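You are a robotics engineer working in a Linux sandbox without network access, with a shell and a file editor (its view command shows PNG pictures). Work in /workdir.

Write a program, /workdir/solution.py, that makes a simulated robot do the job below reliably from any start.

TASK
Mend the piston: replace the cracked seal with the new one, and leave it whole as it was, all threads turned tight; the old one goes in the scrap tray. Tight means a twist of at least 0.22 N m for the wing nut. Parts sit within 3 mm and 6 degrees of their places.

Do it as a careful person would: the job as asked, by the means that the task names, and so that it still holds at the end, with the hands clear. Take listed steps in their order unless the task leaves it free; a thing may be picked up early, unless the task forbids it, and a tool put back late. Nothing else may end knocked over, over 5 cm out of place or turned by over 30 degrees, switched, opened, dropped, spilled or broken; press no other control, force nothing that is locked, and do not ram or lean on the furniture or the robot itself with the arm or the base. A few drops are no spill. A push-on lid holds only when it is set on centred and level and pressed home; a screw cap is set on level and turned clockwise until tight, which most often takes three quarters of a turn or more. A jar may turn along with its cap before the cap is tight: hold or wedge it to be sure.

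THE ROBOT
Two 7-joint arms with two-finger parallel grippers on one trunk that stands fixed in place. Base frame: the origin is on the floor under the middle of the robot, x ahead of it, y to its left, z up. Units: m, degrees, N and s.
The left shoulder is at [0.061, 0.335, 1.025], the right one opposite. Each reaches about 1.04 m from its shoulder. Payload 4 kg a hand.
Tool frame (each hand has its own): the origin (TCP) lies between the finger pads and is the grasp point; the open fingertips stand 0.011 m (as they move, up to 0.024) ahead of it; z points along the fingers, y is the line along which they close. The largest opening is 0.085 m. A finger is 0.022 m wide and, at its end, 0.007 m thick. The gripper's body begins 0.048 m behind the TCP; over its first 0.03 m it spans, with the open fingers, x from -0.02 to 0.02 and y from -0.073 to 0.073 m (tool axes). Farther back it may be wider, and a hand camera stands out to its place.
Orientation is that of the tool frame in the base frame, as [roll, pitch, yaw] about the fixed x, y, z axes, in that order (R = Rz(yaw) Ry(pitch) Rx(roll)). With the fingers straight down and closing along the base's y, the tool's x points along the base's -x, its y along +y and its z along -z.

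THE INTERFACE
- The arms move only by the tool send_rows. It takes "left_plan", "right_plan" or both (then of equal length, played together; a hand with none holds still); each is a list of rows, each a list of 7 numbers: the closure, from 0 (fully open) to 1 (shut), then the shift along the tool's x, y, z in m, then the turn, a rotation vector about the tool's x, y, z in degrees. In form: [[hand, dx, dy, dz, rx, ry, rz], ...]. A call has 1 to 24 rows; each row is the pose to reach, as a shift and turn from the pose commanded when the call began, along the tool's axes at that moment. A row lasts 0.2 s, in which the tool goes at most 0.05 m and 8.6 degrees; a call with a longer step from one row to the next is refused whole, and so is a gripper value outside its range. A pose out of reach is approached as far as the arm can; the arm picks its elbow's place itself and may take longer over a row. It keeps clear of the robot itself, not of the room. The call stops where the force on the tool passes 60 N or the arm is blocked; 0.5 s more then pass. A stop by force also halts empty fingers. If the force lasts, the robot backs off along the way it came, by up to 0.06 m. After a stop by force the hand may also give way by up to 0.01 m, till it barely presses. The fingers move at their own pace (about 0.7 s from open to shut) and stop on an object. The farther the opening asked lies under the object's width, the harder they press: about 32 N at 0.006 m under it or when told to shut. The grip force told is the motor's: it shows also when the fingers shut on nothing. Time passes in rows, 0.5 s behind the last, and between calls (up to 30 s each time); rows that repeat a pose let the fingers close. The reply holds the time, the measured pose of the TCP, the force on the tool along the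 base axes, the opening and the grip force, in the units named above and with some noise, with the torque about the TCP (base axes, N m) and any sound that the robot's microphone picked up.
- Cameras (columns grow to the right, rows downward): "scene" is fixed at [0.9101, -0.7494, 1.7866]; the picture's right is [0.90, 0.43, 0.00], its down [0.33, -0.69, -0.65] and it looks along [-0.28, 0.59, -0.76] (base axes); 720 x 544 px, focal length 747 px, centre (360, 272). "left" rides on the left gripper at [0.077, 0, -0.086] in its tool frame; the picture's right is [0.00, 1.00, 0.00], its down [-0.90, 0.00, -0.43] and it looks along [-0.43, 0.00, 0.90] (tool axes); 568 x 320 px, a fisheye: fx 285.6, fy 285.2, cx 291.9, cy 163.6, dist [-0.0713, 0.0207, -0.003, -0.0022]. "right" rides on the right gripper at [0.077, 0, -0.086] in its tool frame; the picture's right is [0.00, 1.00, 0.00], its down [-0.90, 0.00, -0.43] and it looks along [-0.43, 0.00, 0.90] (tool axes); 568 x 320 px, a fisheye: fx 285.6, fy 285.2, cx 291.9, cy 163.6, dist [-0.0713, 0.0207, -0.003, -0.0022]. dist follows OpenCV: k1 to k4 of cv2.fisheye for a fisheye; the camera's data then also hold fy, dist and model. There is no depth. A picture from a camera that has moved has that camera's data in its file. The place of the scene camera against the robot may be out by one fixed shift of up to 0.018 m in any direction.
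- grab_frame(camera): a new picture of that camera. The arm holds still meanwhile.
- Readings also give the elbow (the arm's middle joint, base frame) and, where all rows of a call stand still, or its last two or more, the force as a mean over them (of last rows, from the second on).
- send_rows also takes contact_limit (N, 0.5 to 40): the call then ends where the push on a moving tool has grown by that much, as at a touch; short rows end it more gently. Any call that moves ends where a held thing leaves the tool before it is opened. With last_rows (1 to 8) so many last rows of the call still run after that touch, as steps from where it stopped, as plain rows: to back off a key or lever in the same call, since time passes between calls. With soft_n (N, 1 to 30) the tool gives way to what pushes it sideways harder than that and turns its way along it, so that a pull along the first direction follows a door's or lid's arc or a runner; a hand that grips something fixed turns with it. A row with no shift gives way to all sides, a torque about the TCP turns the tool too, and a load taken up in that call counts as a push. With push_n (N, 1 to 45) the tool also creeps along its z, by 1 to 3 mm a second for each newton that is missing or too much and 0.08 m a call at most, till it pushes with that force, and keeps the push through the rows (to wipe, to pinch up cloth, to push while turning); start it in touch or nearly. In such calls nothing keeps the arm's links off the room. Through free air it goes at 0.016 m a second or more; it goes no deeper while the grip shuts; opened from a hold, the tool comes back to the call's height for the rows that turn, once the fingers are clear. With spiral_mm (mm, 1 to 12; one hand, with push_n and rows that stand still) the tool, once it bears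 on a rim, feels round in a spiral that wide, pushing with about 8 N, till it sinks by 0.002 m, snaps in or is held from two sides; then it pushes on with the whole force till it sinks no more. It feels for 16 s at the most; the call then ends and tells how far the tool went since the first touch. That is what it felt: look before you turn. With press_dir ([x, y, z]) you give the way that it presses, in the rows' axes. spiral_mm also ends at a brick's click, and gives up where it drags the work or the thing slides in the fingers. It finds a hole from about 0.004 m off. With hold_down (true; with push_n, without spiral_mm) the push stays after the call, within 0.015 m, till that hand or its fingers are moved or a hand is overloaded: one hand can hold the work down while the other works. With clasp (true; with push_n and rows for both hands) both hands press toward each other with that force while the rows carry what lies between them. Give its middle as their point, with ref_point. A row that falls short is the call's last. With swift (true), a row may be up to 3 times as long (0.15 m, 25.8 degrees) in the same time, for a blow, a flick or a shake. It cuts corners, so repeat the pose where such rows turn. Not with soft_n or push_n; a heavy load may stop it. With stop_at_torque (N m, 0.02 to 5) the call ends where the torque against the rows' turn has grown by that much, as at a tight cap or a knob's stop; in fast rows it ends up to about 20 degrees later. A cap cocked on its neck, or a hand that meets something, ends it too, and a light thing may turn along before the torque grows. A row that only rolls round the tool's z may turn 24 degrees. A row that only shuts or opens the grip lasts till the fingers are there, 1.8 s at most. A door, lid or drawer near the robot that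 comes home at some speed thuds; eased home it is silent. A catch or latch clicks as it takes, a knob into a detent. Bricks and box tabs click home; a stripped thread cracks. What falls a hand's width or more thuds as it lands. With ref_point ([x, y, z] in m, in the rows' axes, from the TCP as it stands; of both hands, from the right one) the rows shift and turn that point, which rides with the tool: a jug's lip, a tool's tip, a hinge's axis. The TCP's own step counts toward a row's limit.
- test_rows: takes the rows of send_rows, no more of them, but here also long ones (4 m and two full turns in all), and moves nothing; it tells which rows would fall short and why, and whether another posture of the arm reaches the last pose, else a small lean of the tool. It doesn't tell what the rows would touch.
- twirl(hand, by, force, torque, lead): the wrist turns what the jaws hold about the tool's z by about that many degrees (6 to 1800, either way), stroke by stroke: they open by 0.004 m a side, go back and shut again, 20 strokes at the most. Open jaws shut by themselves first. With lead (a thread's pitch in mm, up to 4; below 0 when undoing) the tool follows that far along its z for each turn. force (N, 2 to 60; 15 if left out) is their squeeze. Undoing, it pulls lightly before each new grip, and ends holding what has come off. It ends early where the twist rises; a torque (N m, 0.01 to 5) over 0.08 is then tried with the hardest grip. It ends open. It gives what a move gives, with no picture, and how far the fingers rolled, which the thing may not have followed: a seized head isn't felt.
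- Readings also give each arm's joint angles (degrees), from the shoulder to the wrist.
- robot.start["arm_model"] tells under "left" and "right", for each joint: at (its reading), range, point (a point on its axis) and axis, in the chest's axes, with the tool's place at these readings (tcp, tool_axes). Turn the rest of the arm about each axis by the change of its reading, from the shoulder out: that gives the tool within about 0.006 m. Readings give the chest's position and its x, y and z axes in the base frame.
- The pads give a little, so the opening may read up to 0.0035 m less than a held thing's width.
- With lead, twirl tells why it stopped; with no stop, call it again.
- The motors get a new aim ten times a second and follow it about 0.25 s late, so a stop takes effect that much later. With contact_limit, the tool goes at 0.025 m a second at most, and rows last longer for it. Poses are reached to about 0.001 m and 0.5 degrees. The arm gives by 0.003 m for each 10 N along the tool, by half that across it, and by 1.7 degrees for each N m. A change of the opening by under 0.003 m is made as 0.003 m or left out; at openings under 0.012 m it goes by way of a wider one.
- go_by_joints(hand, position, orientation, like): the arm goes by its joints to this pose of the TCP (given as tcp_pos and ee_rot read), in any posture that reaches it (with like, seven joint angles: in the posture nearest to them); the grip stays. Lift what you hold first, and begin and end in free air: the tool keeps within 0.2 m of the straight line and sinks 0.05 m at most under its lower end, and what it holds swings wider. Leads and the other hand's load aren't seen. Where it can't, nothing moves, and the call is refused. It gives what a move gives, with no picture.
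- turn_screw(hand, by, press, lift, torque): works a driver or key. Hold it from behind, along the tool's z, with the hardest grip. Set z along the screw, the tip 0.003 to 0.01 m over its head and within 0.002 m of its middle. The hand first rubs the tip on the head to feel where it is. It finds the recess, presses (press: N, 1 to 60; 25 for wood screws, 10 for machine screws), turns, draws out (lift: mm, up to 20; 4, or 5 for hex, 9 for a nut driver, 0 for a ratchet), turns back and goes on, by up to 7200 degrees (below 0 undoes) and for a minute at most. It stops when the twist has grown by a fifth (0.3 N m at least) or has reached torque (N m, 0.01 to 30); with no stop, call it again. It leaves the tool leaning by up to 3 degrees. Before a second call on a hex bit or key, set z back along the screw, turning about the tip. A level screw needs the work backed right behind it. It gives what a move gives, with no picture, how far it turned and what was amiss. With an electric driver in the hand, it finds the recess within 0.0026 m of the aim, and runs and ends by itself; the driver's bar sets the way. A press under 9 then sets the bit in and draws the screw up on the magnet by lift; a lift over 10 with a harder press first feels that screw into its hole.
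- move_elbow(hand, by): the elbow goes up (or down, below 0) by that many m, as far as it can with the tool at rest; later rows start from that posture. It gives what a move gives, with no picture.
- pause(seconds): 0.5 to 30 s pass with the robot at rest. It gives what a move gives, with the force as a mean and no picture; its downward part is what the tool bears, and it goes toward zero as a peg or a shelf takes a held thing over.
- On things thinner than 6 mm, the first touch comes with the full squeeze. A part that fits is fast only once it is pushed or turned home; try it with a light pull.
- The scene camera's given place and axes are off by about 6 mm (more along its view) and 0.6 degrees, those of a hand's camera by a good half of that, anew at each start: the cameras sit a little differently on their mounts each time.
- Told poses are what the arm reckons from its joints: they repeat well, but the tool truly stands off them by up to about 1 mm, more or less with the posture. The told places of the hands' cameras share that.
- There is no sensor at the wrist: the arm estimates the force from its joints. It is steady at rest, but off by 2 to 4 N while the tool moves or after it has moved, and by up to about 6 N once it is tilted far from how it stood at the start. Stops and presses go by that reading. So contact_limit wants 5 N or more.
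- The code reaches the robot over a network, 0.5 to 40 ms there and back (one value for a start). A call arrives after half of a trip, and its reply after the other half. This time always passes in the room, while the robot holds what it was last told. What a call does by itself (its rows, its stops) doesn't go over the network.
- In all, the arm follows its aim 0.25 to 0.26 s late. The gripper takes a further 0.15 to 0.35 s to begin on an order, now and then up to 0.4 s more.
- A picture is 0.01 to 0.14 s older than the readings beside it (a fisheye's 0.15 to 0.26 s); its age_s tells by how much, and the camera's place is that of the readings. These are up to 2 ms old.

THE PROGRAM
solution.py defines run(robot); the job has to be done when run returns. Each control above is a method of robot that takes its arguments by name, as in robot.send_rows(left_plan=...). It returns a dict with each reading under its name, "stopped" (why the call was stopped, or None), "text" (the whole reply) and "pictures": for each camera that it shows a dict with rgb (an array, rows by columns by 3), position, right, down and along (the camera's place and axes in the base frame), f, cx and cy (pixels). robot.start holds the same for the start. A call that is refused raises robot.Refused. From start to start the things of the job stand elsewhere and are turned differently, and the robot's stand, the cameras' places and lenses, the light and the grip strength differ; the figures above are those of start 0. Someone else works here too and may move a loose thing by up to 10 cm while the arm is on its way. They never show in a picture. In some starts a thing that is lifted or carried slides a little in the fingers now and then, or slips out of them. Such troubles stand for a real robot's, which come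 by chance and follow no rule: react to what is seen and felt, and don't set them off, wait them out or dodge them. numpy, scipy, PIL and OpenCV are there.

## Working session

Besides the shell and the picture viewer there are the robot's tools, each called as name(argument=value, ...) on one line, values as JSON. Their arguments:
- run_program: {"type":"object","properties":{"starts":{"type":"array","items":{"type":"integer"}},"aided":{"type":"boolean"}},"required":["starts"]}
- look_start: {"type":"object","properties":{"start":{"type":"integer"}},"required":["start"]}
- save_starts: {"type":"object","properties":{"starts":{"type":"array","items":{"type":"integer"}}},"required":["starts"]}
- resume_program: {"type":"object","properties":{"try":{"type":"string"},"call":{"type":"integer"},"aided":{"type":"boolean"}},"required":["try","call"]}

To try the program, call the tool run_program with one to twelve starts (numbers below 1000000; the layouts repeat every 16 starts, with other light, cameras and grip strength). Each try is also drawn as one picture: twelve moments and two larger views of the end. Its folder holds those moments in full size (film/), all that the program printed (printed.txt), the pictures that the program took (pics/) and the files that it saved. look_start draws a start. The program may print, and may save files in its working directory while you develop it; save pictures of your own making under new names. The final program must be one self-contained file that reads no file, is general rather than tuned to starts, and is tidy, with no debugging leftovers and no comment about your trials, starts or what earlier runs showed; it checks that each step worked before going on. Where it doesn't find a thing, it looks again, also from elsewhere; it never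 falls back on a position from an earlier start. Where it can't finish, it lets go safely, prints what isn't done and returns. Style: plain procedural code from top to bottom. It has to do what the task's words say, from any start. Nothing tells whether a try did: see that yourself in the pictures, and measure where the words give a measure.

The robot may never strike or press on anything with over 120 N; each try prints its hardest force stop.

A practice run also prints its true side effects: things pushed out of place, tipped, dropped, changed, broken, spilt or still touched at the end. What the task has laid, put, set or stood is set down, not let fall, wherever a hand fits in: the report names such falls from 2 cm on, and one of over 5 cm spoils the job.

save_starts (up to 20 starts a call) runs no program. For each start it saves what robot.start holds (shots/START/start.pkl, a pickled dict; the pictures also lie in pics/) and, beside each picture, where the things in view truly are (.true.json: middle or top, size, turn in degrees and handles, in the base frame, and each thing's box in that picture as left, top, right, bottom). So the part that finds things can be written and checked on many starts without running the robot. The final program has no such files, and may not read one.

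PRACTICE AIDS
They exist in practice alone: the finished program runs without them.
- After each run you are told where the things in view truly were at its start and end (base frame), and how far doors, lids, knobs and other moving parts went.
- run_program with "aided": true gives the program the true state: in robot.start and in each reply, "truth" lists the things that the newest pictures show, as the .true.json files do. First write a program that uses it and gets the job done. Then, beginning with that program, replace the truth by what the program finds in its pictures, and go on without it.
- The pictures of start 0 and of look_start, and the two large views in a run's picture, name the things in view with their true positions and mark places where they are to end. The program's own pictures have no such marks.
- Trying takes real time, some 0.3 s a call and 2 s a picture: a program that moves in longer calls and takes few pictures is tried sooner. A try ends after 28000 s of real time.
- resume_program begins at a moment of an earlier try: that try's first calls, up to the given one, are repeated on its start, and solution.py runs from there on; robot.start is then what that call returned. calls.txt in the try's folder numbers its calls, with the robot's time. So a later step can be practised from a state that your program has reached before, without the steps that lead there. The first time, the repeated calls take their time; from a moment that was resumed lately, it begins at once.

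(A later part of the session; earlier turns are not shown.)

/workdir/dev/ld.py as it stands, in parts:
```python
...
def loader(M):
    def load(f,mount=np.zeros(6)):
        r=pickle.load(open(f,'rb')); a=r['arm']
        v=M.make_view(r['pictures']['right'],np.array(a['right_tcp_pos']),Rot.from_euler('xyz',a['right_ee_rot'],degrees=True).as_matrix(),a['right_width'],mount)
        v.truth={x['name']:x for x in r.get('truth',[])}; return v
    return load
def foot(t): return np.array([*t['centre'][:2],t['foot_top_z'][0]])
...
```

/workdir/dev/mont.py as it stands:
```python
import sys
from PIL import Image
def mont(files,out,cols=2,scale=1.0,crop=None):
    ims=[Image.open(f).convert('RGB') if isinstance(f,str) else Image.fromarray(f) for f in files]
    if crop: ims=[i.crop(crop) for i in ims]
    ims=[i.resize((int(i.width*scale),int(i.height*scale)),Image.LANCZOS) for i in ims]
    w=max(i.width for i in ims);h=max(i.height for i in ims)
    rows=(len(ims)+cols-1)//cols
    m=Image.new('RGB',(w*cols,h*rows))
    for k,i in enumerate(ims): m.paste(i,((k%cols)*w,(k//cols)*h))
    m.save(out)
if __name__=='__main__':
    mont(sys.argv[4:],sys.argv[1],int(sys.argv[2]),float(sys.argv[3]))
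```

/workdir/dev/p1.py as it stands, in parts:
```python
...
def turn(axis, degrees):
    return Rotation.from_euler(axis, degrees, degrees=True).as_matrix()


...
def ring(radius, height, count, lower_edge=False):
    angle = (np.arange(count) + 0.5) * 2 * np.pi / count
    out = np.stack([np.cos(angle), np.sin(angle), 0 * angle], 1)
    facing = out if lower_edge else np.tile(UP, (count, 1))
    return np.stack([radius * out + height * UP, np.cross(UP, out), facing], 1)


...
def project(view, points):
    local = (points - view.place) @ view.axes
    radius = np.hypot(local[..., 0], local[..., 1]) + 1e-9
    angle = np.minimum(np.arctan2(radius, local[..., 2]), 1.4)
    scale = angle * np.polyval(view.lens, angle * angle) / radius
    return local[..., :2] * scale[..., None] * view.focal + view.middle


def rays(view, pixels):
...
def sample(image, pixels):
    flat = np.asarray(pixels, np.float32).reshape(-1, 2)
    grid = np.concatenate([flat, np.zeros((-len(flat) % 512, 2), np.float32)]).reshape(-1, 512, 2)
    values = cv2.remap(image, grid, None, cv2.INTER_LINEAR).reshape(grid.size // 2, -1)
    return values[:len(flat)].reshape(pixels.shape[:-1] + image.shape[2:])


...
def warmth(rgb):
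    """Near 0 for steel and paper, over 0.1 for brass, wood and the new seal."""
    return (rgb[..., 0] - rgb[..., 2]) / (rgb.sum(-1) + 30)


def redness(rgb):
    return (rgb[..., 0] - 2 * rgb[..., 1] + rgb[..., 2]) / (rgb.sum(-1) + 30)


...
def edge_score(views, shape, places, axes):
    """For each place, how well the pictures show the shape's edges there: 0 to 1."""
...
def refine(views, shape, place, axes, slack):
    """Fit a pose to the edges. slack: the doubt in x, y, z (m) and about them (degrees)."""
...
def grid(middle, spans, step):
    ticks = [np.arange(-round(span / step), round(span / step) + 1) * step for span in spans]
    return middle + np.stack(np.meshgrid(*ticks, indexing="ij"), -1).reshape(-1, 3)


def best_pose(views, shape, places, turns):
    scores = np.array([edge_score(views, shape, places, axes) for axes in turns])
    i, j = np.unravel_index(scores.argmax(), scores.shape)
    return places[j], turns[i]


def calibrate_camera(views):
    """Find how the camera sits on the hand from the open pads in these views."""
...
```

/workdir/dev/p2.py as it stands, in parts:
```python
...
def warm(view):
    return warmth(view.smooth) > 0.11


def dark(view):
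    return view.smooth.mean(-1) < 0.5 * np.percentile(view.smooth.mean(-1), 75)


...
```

View /workdir/w/a.png

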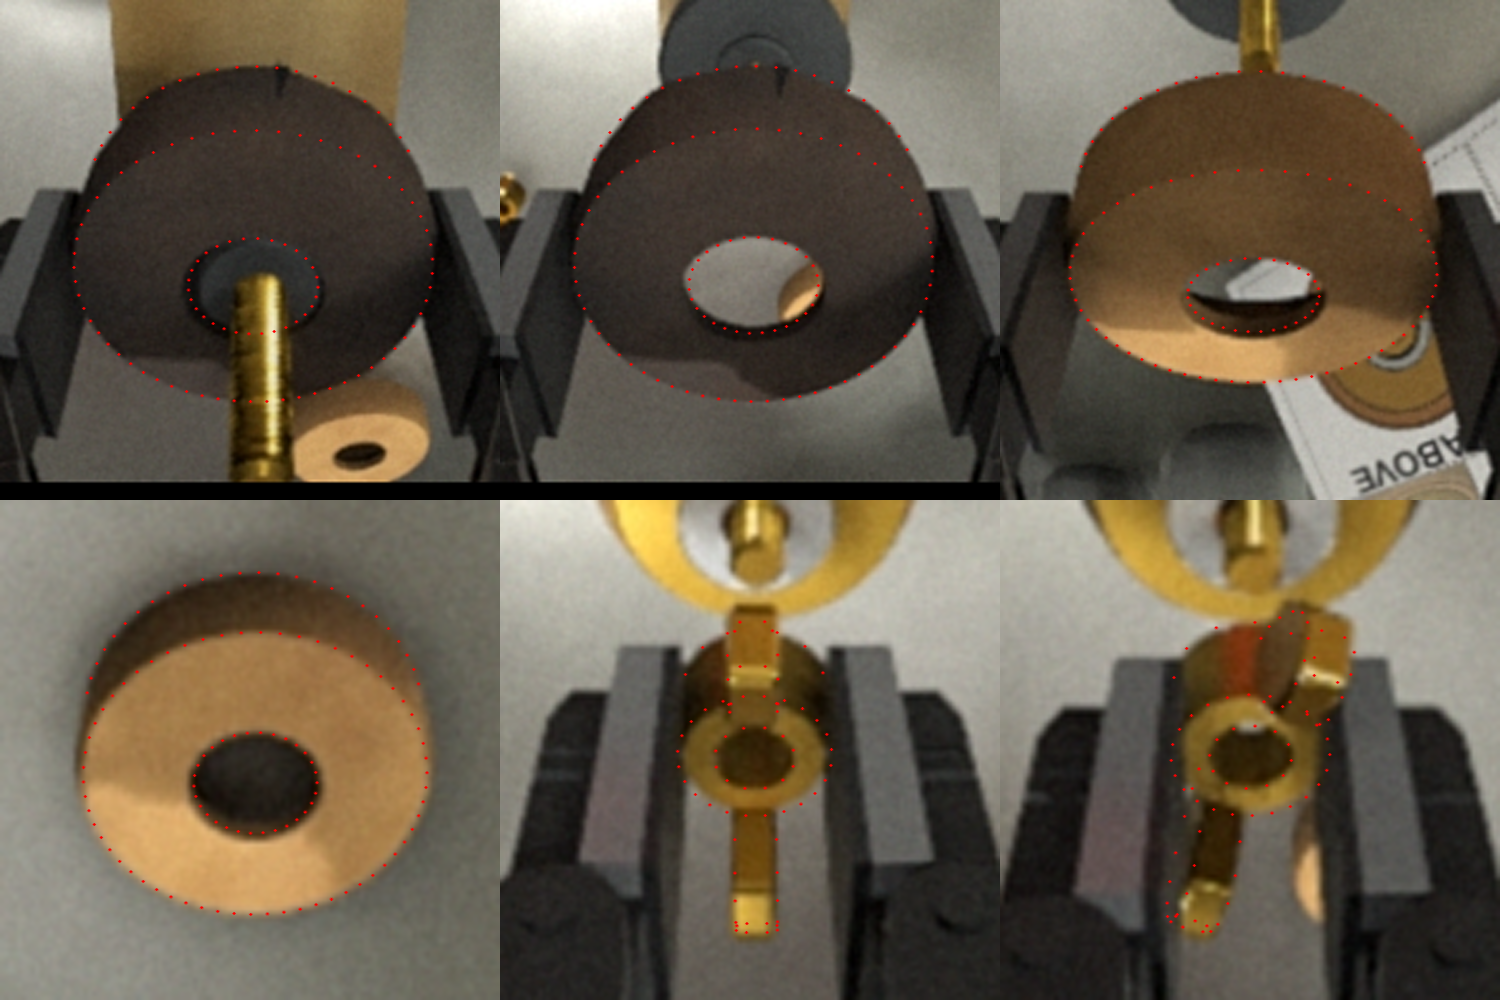

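```bash
cd /workdir/dev; cat > ../w/h.py <<'E'
import sys; sys.path.insert(0,'/workdir/dev')
import pickle, numpy as np, json, time, types, glob, os, cv2
M=types.ModuleType('M'); exec(''.join(open(f).read() for f in sorted(glob.glob('/workdir/dev/p[0-9].py'))),M.__dict__)
from ld import *
from mont import mont
load=loader(M)
np.set_printoptions(precision=3,suppress=True,linewidth=200)
DS=['013_start21','013_start30','013_start24','013_start25']+[f'012_start{s}' for s in (17,18,19,20,23,27)]
def survey(d):
    f=f'/workdir/w/mount_{d}.pkl'
    if not os.path.exists(f):
        pickle.dump(M.calibrate_camera([load(f'/workdir/runs/{d}/s{k}.pkl') for k in range(5)])[0],open(f,'wb'))
    m=pickle.load(open(f,'rb'))
    V=[load(f'/workdir/runs/{d}/s{k}.pkl',m) for k in range(5)]
    T={}
    for v in V: T.update(v.truth)
    return V,T,m
E
cat > ../w/t.py <<'E'
from h import *
ims=[]
for d in DS:
    V,T,m=survey(d); p=foot(T['cracked seal']); v=V[2]
    def col(pts): return np.median(np.concatenate([M.sample(v.smooth,M.project(v,pts)) for v in V[1:4]]),0)
    band=M.ring(0.028,0.009,12)[:,0]; band=band[band[:,:2]@(v.place-p)[:2]>0.6*0.028*np.linalg.norm((v.place-p)[:2])]
    out=[]
    for c in (col(p+M.ring(0.018,0.027,8)[:,0]),col(p+band),col(foot(T['new seal'])+M.ring(0.019,0.018,8)[:,0]),col(np.array([[.55,-.15,.72],[.6,-.2,.72]])),col(foot(T['scrap tray'])[None])):
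        out.append(f'{c.round().astype(int)} w{M.warmth(c):.2f} r{M.redness(c):.2f}')
    print(d[4:],*out,round(np.percentile(v.smooth.mean(-1),75)))
    ims+= [v.rgb.astype(np.uint8), np.dstack([M.warm(v),M.redness(v.smooth)>0.06,M.dark(v)]).astype(np.uint8)*255]
mont(ims,'/workdir/w/a.png',4,0.68)
E
cd ../w; python3 t.py
```

```text
start21 [179 137  55] w0.31 r-0.10 [75 62 55] w0.09 r0.02 [242 216 153] w0.14 r-0.06 [242 236 220] w0.03 r-0.01 [248 131 136] w0.21 r0.22 204
start30 [158 124  54] w0.28 r-0.10 [64 57 51] w0.07 r0.01 [254 227 163] w0.14 r-0.06 [234 238 232] w0.00 r-0.01 [230 158 167] w0.11 r0.14 192
start24 [183 142  54] w0.31 r-0.12 [72 61 50] w0.10 r0.00 [253 237 169] w0.12 r-0.07 [255 254 254] w0.00 r-0.00 [255 183 190] w0.10 r0.12 222
start25 [124  91  31] w0.34 r-0.10 [47 37 29] w0.12 r0.02 [198 156 100] w0.20 r-0.03 [175 166 148] w0.05 r-0.02 [183  92  90] w0.24 r0.23 138
start17 [130  94  32] w0.34 r-0.09 [54 44 35] w0.12 r0.01 [222 171 108] w0.21 r-0.02 [183 177 164] w0.03 r-0.01 [224 146 143] w0.15 r0.14 155
start18 [176 130  47] w0.34 r-0.10 [72 58 46] w0.13 r0.01 [255 235 161] w0.14 r-0.08 [252 248 230] w0.03 r-0.02 [255 118 117] w0.26 r0.26 195
start19 [152 114  38] w0.34 r-0.11 [58 46 37] w0.12 r0.02 [248 202 131] w0.19 r-0.04 [227 221 200] w0.04 r-0.02 [235 178 174] w0.10 r0.09 196
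start20 [166 127  48] w0.32 r-0.11 [64 56 46] w0.09 r-0.01 [254 240 158] w0.14 r-0.10 [234 240 224] w0.01 r-0.03 [254 213 212] w0.06 r0.06 206
start23 [165 123  46] w0.33 r-0.10 [66 57 48] w0.09 r0.01 [255 228 150] w0.16 r-0.08 [234 230 213] w0.03 r-0.02 [250 161 161] w0.15 r0.15 187
start27 [147 115  42] w0.31 r-0.12 [53 45 37] w0.10 r0.01 [235 192 127] w0.18 r-0.04 [219 220 209] w0.02 r-0.02 [228 143 150] w0.14 r0.17 187
```

View /workdir/w/a.png

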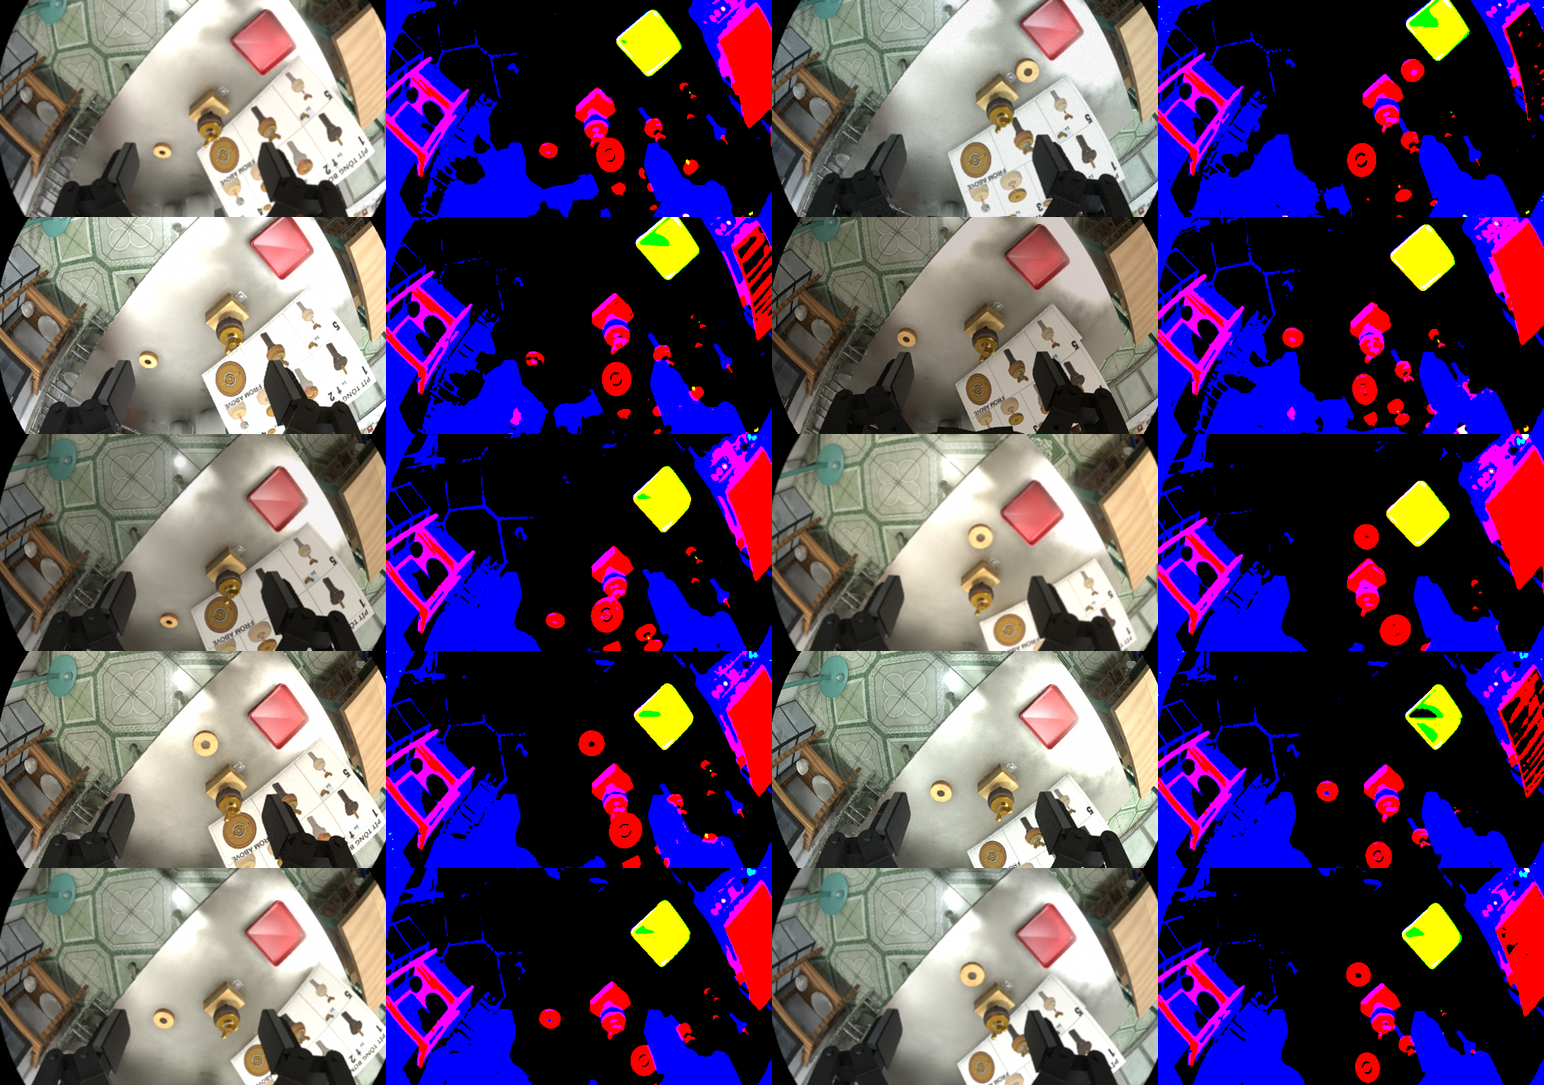

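```bash
cd /workdir/dev; cat > p2.py <<'E'


# ---------------------------------------------------------------- finding things

def on_level(view, pixels, height):
    directions = rays(view, pixels)
    return view.place + directions * ((height - view.place[2]) / np.minimum(directions[..., 2:], -0.01))


def share(views, points, mask_of):
    """The mean of a mask over the views that show each point; less if too few do."""
    total = seen = 0
    for view in views:
        pixels = project(view, points)
        clear = sample(view.clear, pixels)
        total, seen = total + clear * sample(np.float32(mask_of(view.smooth)), pixels), seen + clear
    return total / np.maximum(seen, 0.4 * len(views))


def is_warm(rgb):
    return (warmth(rgb) > 0.08) & (redness(rgb) < 0.04)


def is_brass(rgb):
    return (warmth(rgb) > 0.2) & (redness(rgb) < -0.04)


def is_dark(rgb):
    return (rgb.mean(-1) < 0.5 * np.percentile(rgb.mean(-1), 75)) & (warmth(rgb) < 0.2)


def find_piston(views):
    """The foot of the seal: a brass disc over a dark band, with the edges of both."""
    places = grid(np.array([0.7, -0.1, 0.8]), (0.3, 0.4, 0.15), 0.006)
    places = places[share(views, places + SLEEVE.seat * UP,
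                          lambda rgb: cv2.blur(np.float32(is_brass(rgb)), (25, 25)) > 0.3) > 0.7]
    if len(places) == 0:
        return None
    band = ring(0.028, 0.009, 12)[:, 0]
    band = band[band @ (views[len(views) // 2].place - places.mean(0)) * (1, 1, 0) > 0] if False else band[band[:, :2] @ (views[len(views) // 2].place - places.mean(0))[:2] > 0]
    merit = (share(views, places[:, None] + ring(0.018, SLEEVE.seat, 8)[:, 0], is_brass).mean(1)
             * share(views, places[:, None] + band, is_dark).mean(1))
    places = np.concatenate([grid(place, (0.002,) * 3, 0.002) for place in places[np.argsort(-merit)[:150]]])
    place, _ = best_pose(views, PISTON_SHAPE, places, [np.eye(3)])
    place, _ = refine(views, PISTON_SHAPE, place, np.eye(3), (0.003,) * 3 + (0,) * 3)
    return place, edge_score(views, PISTON_SHAPE, place[None], np.eye(3))[0]


def find_tray(views, table):
    """The middle and the yaw of the red tray, from the view that shows it best."""
    found = []
    for view in views:
        red = cv2.morphologyEx(np.uint8(redness(view.smooth) > 0.06), cv2.MORPH_CLOSE, np.ones((5, 5)))
        for outline in cv2.findContours(red, cv2.RETR_EXTERNAL, cv2.CHAIN_APPROX_NONE)[0]:
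            rim = on_level(view, outline[:, 0].astype(float), table + TRAY_RIM)
            middle, sides, yaw = cv2.minAreaRect(np.float32(rim[:, :2]))
            found.append((np.abs(np.subtract(sides, TRAY_SIDE)).max(), *middle, yaw))
    misfit, x, y, yaw = min(found, default=(1, 0, 0, 0))
    return (np.array([x, y, table]), yaw, misfit) if misfit < 0.015 else None


def surface_points(views, table):
    """Textured points that the views agree on, found by trying heights along their rays."""
    heights = np.r_[np.linspace(-0.05, table - 0.03, 30), np.arange(table - 0.02, table + 0.33, 0.004)]
    patch = grid(np.zeros(3), (4, 4, 0), 2)[:, :2]
    greys = [view.smooth.mean(-1) for view in views]
    points = []
    for k, view in enumerate(views):
        busy = cv2.blur(np.abs(view.slope_x).mean(-1), (5, 5)) * cv2.erode(view.clear, np.ones((11, 11)))
        pixels = np.argwhere(busy[::6, ::6].T > 3) * 6.0
        trials = np.stack([on_level(view, pixels, height) for height in heights], 1)
        own = standardised(sample(greys[k], pixels[:, None] + patch))
        total = seen = 0
        for j in {max(k - 2, 0), max(k - 1, 0), min(k + 1, len(views) - 1), min(k + 2, len(views) - 1)} - {k}:
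            there = project(views[j], trials)
            clear = sample(views[j].clear, there)
            match = (own[:, None] * standardised(sample(greys[j], there[:, :, None] + patch))).sum(-1)
            total, seen = total + clear * match, seen + clear
        match = total / np.maximum(seen, 2)
        best = match.argmax(1)
        rival = np.where(np.abs(np.arange(len(heights)) - best[:, None]) > 4, match, 0).max(1)
        sure = (match.max(1) > 0.85) & (match.max(1) > rival + 0.1)
        points.append(trials[sure, best[sure]])
    points = np.concatenate(points)
    return points[cKDTree(points).query_ball_point(points, 0.015, return_length=True) > 3]


def standardised(patches):
    patches = patches - patches.mean(-1, keepdims=True)
    return patches / (np.linalg.norm(patches, axis=-1, keepdims=True) + 3)
E
cat > ../w/t.py <<'E'
from h import *
ims=[]
for d in DS:
    V,T,m=survey(d)
    t1=time.time(); p,s=M.find_piston(V); t2=time.time()
    tr=M.find_tray(V,p[2]-M.STACK_HEIGHT); t3=time.time()
    P=M.surface_points(V,0.72); t4=time.time()
    print(d,'piston err',np.round((p-foot(T['cracked seal']))*1000,1),round(s,2),'tray',np.round((tr[0]-foot(T['scrap tray']))*1000,1),np.round(tr[1:],3),len(P),np.diff([t1,t2,t3,t4]))
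    pickle.dump(P,open(f'/workdir/w/cloud_{d}.pkl','wb'))
    U=M.turn('z',-43); Q=(P-p*(1,1,0))@U
    im=np.zeros((420,380,3),np.uint8)
    for q in Q:
        h=q[2]-0.72
        if h>-0.02:
            c=cv2.applyColorMap(np.uint8([[np.clip(h/0.3*255,0,255)]]),cv2.COLORMAP_JET)[0,0][::-1].tolist()
            cv2.circle(im,(int(190+q[0]*500),int(280-q[1]*500)),1,c,-1)
    ims.append(im)
mont(ims,'/workdir/w/a.png',4,1)
E
cd ../w; python3 t.py
```

```text
013_start21 piston err [-0.5 -1.3 -3.7] 0.39 tray [-0.6 -0.1 -3.7] [46.48   0.004] 1671 [1.554 0.035 3.154]
013_start30 piston err [-0.1 -1.3 -1.1] 0.46 tray [-1.5 -0.9 -1.1] [47.546  0.003] 1511 [1.7   0.041 3.075]
013_start24 piston err [ 1.7  0.3 -0.8] 0.47 tray [ 0.5  0.2 -0.8] [46.816  0.004] 1620 [1.482 0.029 3.199]
013_start25 piston err [ 0.2  0.4 -1.3] 0.42 tray [ 0.4  0.9 -1.3] [46.648  0.003] 1275 [1.328 0.035 2.642]
012_start17 piston err [ 2.8 -0.6 -0. ] 0.44 tray [ 2.9 -2.8 -0. ] [46.777  0.003] 1005 [1.415 0.032 2.746]
012_start18 piston err [-0.3 -1.9  1.2] 0.4 tray [ 2.5 -1.9  1.2] [46.607  0.003] 725 [1.448 0.039 2.848]
012_start19 piston err [ 2.1  0.8 -2.9] 0.45 tray [ 2.3  1.3 -2.9] [46.871  0.003] 959 [1.478 0.039 3.1  ]
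012_start20 piston err [ 3.1  0.  -1.3] 0.53 tray [ 2.  -1.3 -1.3] [46.95   0.001] 1009 [1.367 0.038 3.179]
012_start23 piston err [ 2.  -1.5 -0.1] 0.47 tray [ 3.5 -4.5 -0.1] [47.41   0.001] 878 [1.287 0.041 2.632]
012_start27 piston err [ 5.6  0.7 -2.6] 0.45 tray [ 3.3 -0.2 -2.6] [47.114  0.004] 937 [1.339 0.03  2.876]
```

View /workdir/w/a.png

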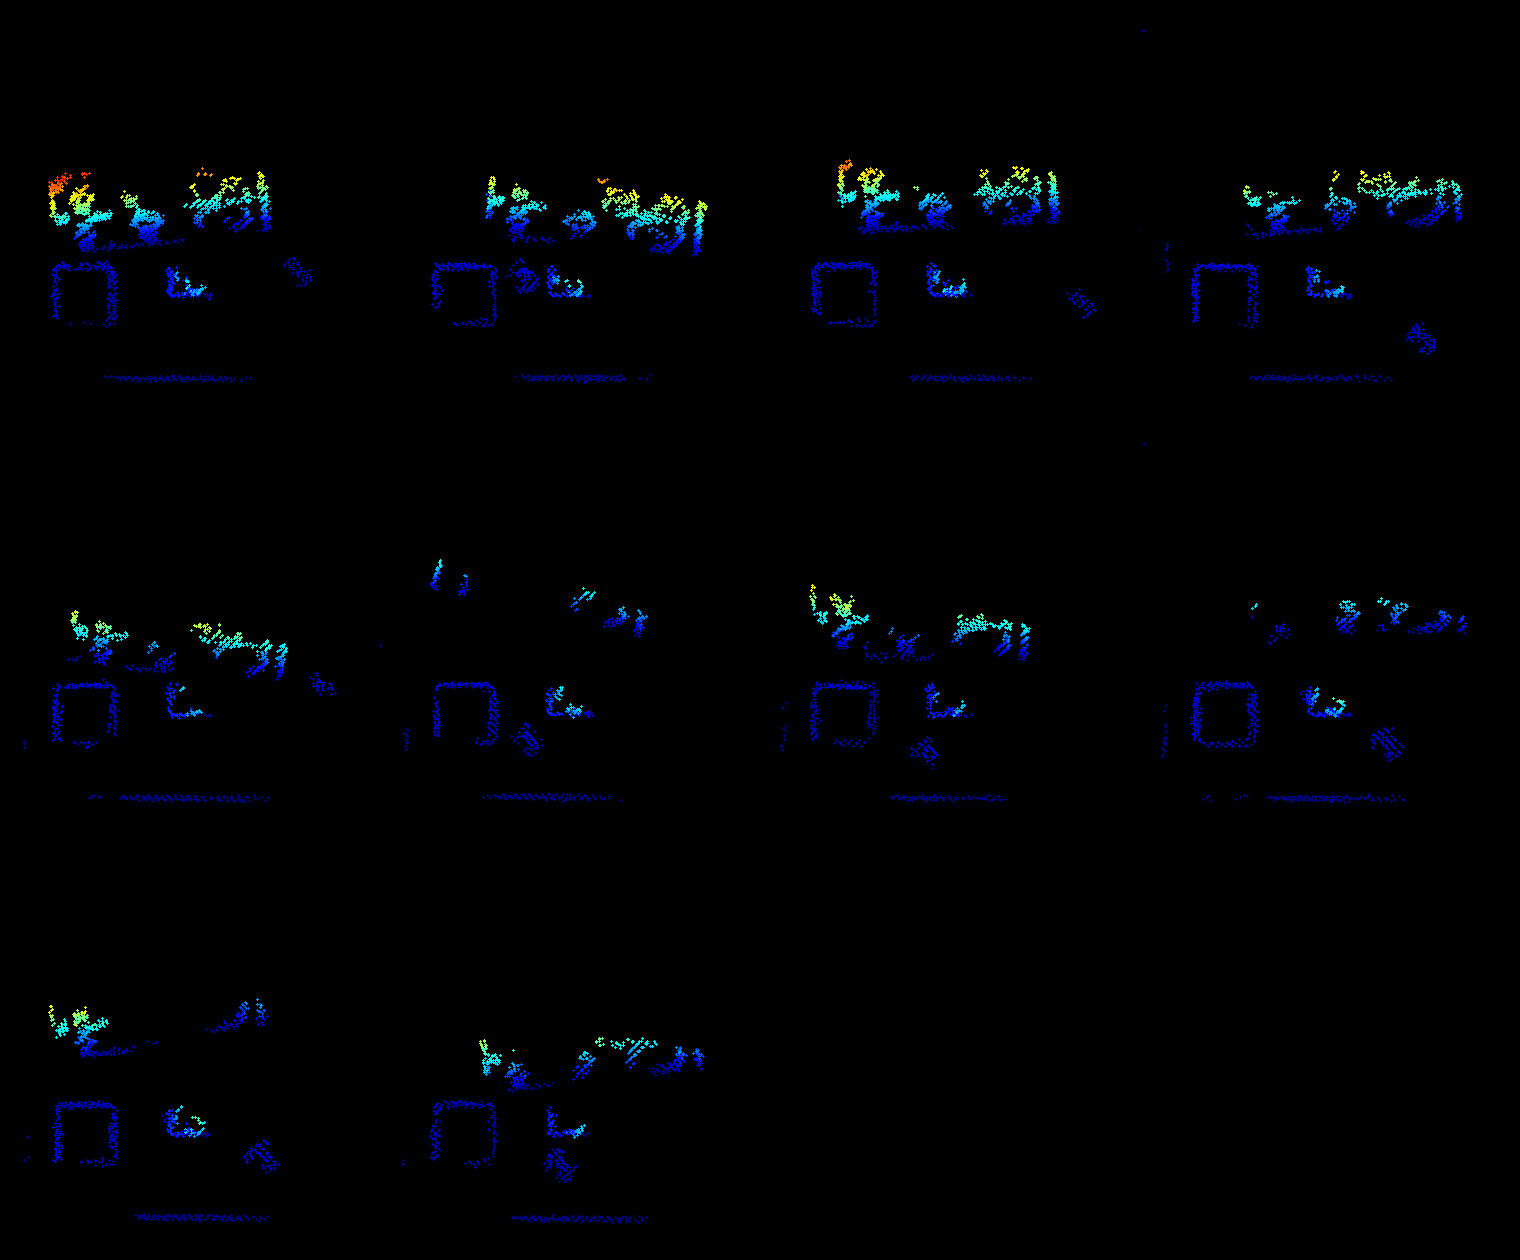

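```bash
cd /workdir/dev; cat > ../w/t.py <<'E'
from h import *
# which shape / views measure the piston best
shapes={'plate':M.ring(0.0239,M.SLEEVE.seat,60),'piston':M.PISTON_SHAPE,
 'plate+sleeve':np.concatenate([M.ring(0.0239,M.SLEEVE.seat,60),M.ring(0.0118,M.NUT.seat,24)]),
 'all':np.concatenate([M.ring(0.0239,M.SLEEVE.seat,60),M.ring(0.0118,M.NUT.seat,24),M.ring(0.0239,0.018,30,True),M.ring(0.0273,0.018,40)])}
for d in DS[:4]:
    V,T,m=survey(d); p=foot(T['cracked seal'])
    P=[load(f'/workdir/runs/{d}/p{k}.pkl',m) for k in range(11)]
    print(d)
    for n,sh in shapes.items():
        out=[]
        for idx in ((1,2,5),(0,3,4),(1,5),range(11)):
            vs=[P[i] for i in idx]
            q,a=M.best_pose(vs,sh,M.grid(p+(.002,-.001,-.002),(.005,)*3,.001),[np.eye(3)])
            q,a=M.refine(vs,sh,q,a,(.003,)*3+(0,)*3)
            out.append(f'{np.round((q-p)*1000,1)} {M.edge_score(vs,sh,q[None],a)[0]:.2f}')
        print('  ',n.ljust(13),*out)
    vs=[P[i] for i in (1,2,5)]
    sc=[M.edge_score(vs,M.NUT.shape,(q+M.NUT.seat*M.UP)[None],M.turn('z',y))[0] for y in range(-90,90,6)]
    print(np.round(sc,2), -90+6*np.argmax(sc))
E
cd ../w; python3 t.py; python3 - <<'E'
import pickle
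r=pickle.load(open('/workdir/shots/3/start.pkl','rb'))
print({k:v for k,v in r.items() if k in('chest position','chest axes')}); print(r['arm_model']['right'])
E
grep -h -i "stop" /workdir/runs/010_start0/printed.txt /workdir/runs/007_start0/printed.txt | head; head -30 /workdir/runs/010_start0/calls.txt
```

```text
013_start21
   plate         [ 0.1 -0.2 -1.3] 0.57 [ 0.  -0.3 -2.4] 0.55 [ 0.2 -0.2 -1.4] 0.56 [ 0.1 -0.2 -1.4] 0.52
   piston        [ 0.  -0.2 -1.1] 0.58 [-0.  -0.4 -2.2] 0.58 [ 0.2 -0.2 -1.2] 0.58 [ 0.1 -0.2 -1.2] 0.56
   plate+sleeve  [ 0.1 -0.2 -1.3] 0.45 [ 0.1 -0.3 -2.3] 0.45 [ 0.2 -0.2 -1.4] 0.46 [ 0.1 -0.2 -1.5] 0.43
   all           [ 0.1 -0.3 -1.2] 0.42 [-0.1 -0.3 -1.9] 0.44 [ 0.2 -0.3 -1.3] 0.43 [ 0.1 -0.3 -1.3] 0.40
[0.05 0.05 0.08 0.09 0.08 0.08 0.09 0.16 0.22 0.11 0.11 0.1  0.08 0.07 0.06 0.08 0.04 0.05 0.07 0.05 0.06 0.07 0.05 0.05 0.06 0.04 0.05 0.04 0.04 0.03] -42
013_start30
   plate         [-0.1 -0.2 -0.2] 0.57 [-0.2 -0.4 -0.4] 0.56 [-0.2 -0.3  0. ] 0.55 [-0.1 -0.2 -0.3] 0.54
   piston        [-0.1 -0.3 -0.2] 0.60 [-0.3 -0.4 -0. ] 0.58 [-0.2 -0.4  0. ] 0.58 [-0.1 -0.3 -0.1] 0.57
   plate+sleeve  [-0.2 -0.1 -0.2] 0.46 [-0.2 -0.3 -0.2] 0.47 [-0.2 -0.3 -0. ] 0.44 [-0.1 -0.2 -0.3] 0.44
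   all           [-0.2 -0.2 -0.1] 0.42 [-0.3 -0.4  0.3] 0.44 [-0.2 -0.4  0.2] 0.41 [-0.1 -0.3 -0.1] 0.40
[0.07 0.07 0.09 0.11 0.11 0.11 0.1  0.2  0.26 0.13 0.12 0.11 0.11 0.09 0.08 0.09 0.06 0.06 0.08 0.07 0.07 0.08 0.07 0.06 0.06 0.05 0.05 0.07 0.05 0.07] -42
013_start24
   plate         [0.6 0.3 1.1] 0.59 [0.6 0.3 1. ] 0.57 [0.7 0.3 1.1] 0.59 [0.6 0.4 1. ] 0.53
   piston        [0.6 0.3 1.1] 0.60 [0.5 0.2 1.3] 0.60 [0.7 0.3 1.2] 0.59 [0.6 0.4 1.2] 0.56
   plate+sleeve  [0.6 0.4 1. ] 0.48 [0.6 0.3 1.2] 0.48 [0.6 0.3 1. ] 0.48 [0.5 0.4 1.1] 0.44
   all           [0.6 0.3 1.2] 0.45 [0.5 0.3 1.6] 0.46 [0.6 0.3 1.3] 0.44 [0.5 0.3 1.3] 0.41
[0.04 0.03 0.08 0.09 0.09 0.08 0.11 0.18 0.27 0.14 0.11 0.1  0.08 0.09 0.08 0.06 0.03 0.06 0.07 0.08 0.06 0.08 0.06 0.06 0.07 0.03 0.05 0.05 0.05 0.06] -42
013_start25
   plate         [ 0.6 -0.5 -0.3] 0.59 [ 0.7 -0.6 -1.2] 0.56 [ 0.6 -0.5 -0.5] 0.59 [ 0.5 -0.6 -0.6] 0.56
   piston        [ 0.6 -0.5 -0.3] 0.60 [ 0.6 -0.6 -0.9] 0.59 [ 0.6 -0.5 -0.4] 0.61 [ 0.5 -0.6 -0.4] 0.58
   plate+sleeve  [ 0.6 -0.5 -0.4] 0.47 [ 0.7 -0.5 -1.3] 0.47 [ 0.5 -0.4 -0.5] 0.49 [ 0.5 -0.5 -0.6] 0.45
   all           [ 0.6 -0.5 -0.1] 0.45 [ 0.6 -0.5 -0.8] 0.45 [ 0.5 -0.5 -0.2] 0.46 [ 0.4 -0.6 -0.2] 0.42
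[0.05 0.05 0.08 0.1  0.09 0.09 0.1  0.17 0.24 0.13 0.12 0.09 0.1  0.09 0.09 0.08 0.05 0.06 0.07 0.07 0.07 0.08 0.08 0.06 0.06 0.06 0.06 0.07 0.06 0.07] -42
{'chest position': [-0.0001, 0.0003, 1.0249], 'chest axes': [[1.0, 0.0002, 0.0], [-0.0002, 1.0, 0.0], [0.0, 0.0, 1.0]]}
{'at': [-23.84, 16.43, -59.15, 83.91, 14.04, 87.45, 145.16], 'range': [[-175.0, 175.0], [-126.0, 126.0], [-175.0, 175.0], [2.0, 145.0], [-175.0, 175.0], [-117.0, 117.0], [-175.0, 175.0]], 'point': [[0.06, -0.33, -0.1284], [0.0578, -0.3349, 0.0], [0.1097, -0.3648, 0.2018], [0.1606, -0.3837, 0.4051], [0.328, -0.2596, 0.3979], [0.4147, -0.199, 0.3934], [0.4149, -0.1986, 0.2259]], 'axis': [[0.0, 0.0, 1.0], [0.4042, 0.9147, 0.0], [-0.2586, 0.1143, -0.9592], [-0.546, 0.8018, 0.2428], [-0.8198, -0.5711, 0.0423], [-0.5716, 0.8206, 0.0003], [-0.0016, -0.0015, 1.0]], 'slides': [False, False, False, False, False, False, False], 'tcp': [0.4151, -0.1983, 0.0839], 'tool_axes': [[-1.0, -0.0003, -0.0016], [-0.0003, 1.0, 0.0015], [0.0016, 0.0015, -1.0]]}
down 401.0 [0.6744, -0.0741, 0.8252] yaw -0.2 F [-0.1, 0.5, 2.6] M [0.03, -0.04, 0.0] w 0.0583 g 31.9 STOP
down 417.3 [0.6789, -0.0751, 0.8433] yaw -42.9 F [0.2, -0.3, 0.9] M [0.06, 0.13, -0.01] w 0.0481 g 31.6 STOP
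down 432.0 [0.6782, -0.0754, 0.8558] yaw -43.3 F [-1.3, 1.1, 1.0] M [0.0, -0.26, 0.16] w 0.024 g 31.7 STOP
down 446.6 [0.6774, -0.0747, 0.8742] yaw -64.2 F [0.1, 1.4, 1.0] M [0.04, -0.05, 0.04] w 0.0173 g 31.9 STOP
12 565.0 [0.6763, -0.0748, 0.8668] yaw -123.5 F [0.6, -0.7, -1.4] M [0.17, 0.27, 0.01] w 0.0157 g 31.9 STOP
stopped in row 4 (right hand): the torque grew by the amount asked; the commanded pose is now the measured one
touch 311.7 [0.6761, -0.2251, 0.7523] yaw -43.2 F [0.5, 0.6, 0.8] M [0.02, 0.18, 0.06] w 0.0149 g 31.3 stopped in row 8 (right hand): the force on the tool changed by as much as was asked; the commanded pose now lies on the row's line, as far along as the tool got
   > stopped in row 8 (right hand): the force on the tool changed by as much as was asked; the commanded pose now lies on the row's line, as far along as the tool got
touch 330.1 [0.6027, -0.1704, 0.7461] yaw -43.2 F [-1.0, 0.9, 1.5] M [-0.05, -0.13, 0.06] w 0.024 g 31.3 stopped in row 7 (right hand): the force on the tool changed by as much as was asked; the commanded pose now lies on the row's line, as far along as the tool got
   > stopped in row 7 (right hand): the force on the tool changed by as much as was asked; the commanded pose now lies on the row's line, as far along as the tool got
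1 4.1 s send_rows
2 7.6 s send_rows
3 7.6 s grab_frame
4 9.3 s send_rows
5 10.0 s send_rows
6 10.0 s grab_frame
7 11.5 s send_rows
8 11.5 s grab_frame
9 12.2 s send_rows
10 12.9 s send_rows
11 13.6 s send_rows
12 14.3 s send_rows
13 15.0 s send_rows
14 15.7 s send_rows
15 18.8 s send_rows
16 20.1 s send_rows
17 23.3 s send_rows
18 24.8 s send_rows
19 28.0 s send_rows
20 29.1 s send_rows
21 32.3 s send_rows
22 33.8 s send_rows
23 37.2 s send_rows
24 38.7 s send_rows
25 41.8 s send_rows
26 43.3 s send_rows
27 46.4 s send_rows
28 48.2 s send_rows
29 51.4 s send_rows
30 52.9 s send_rows
```

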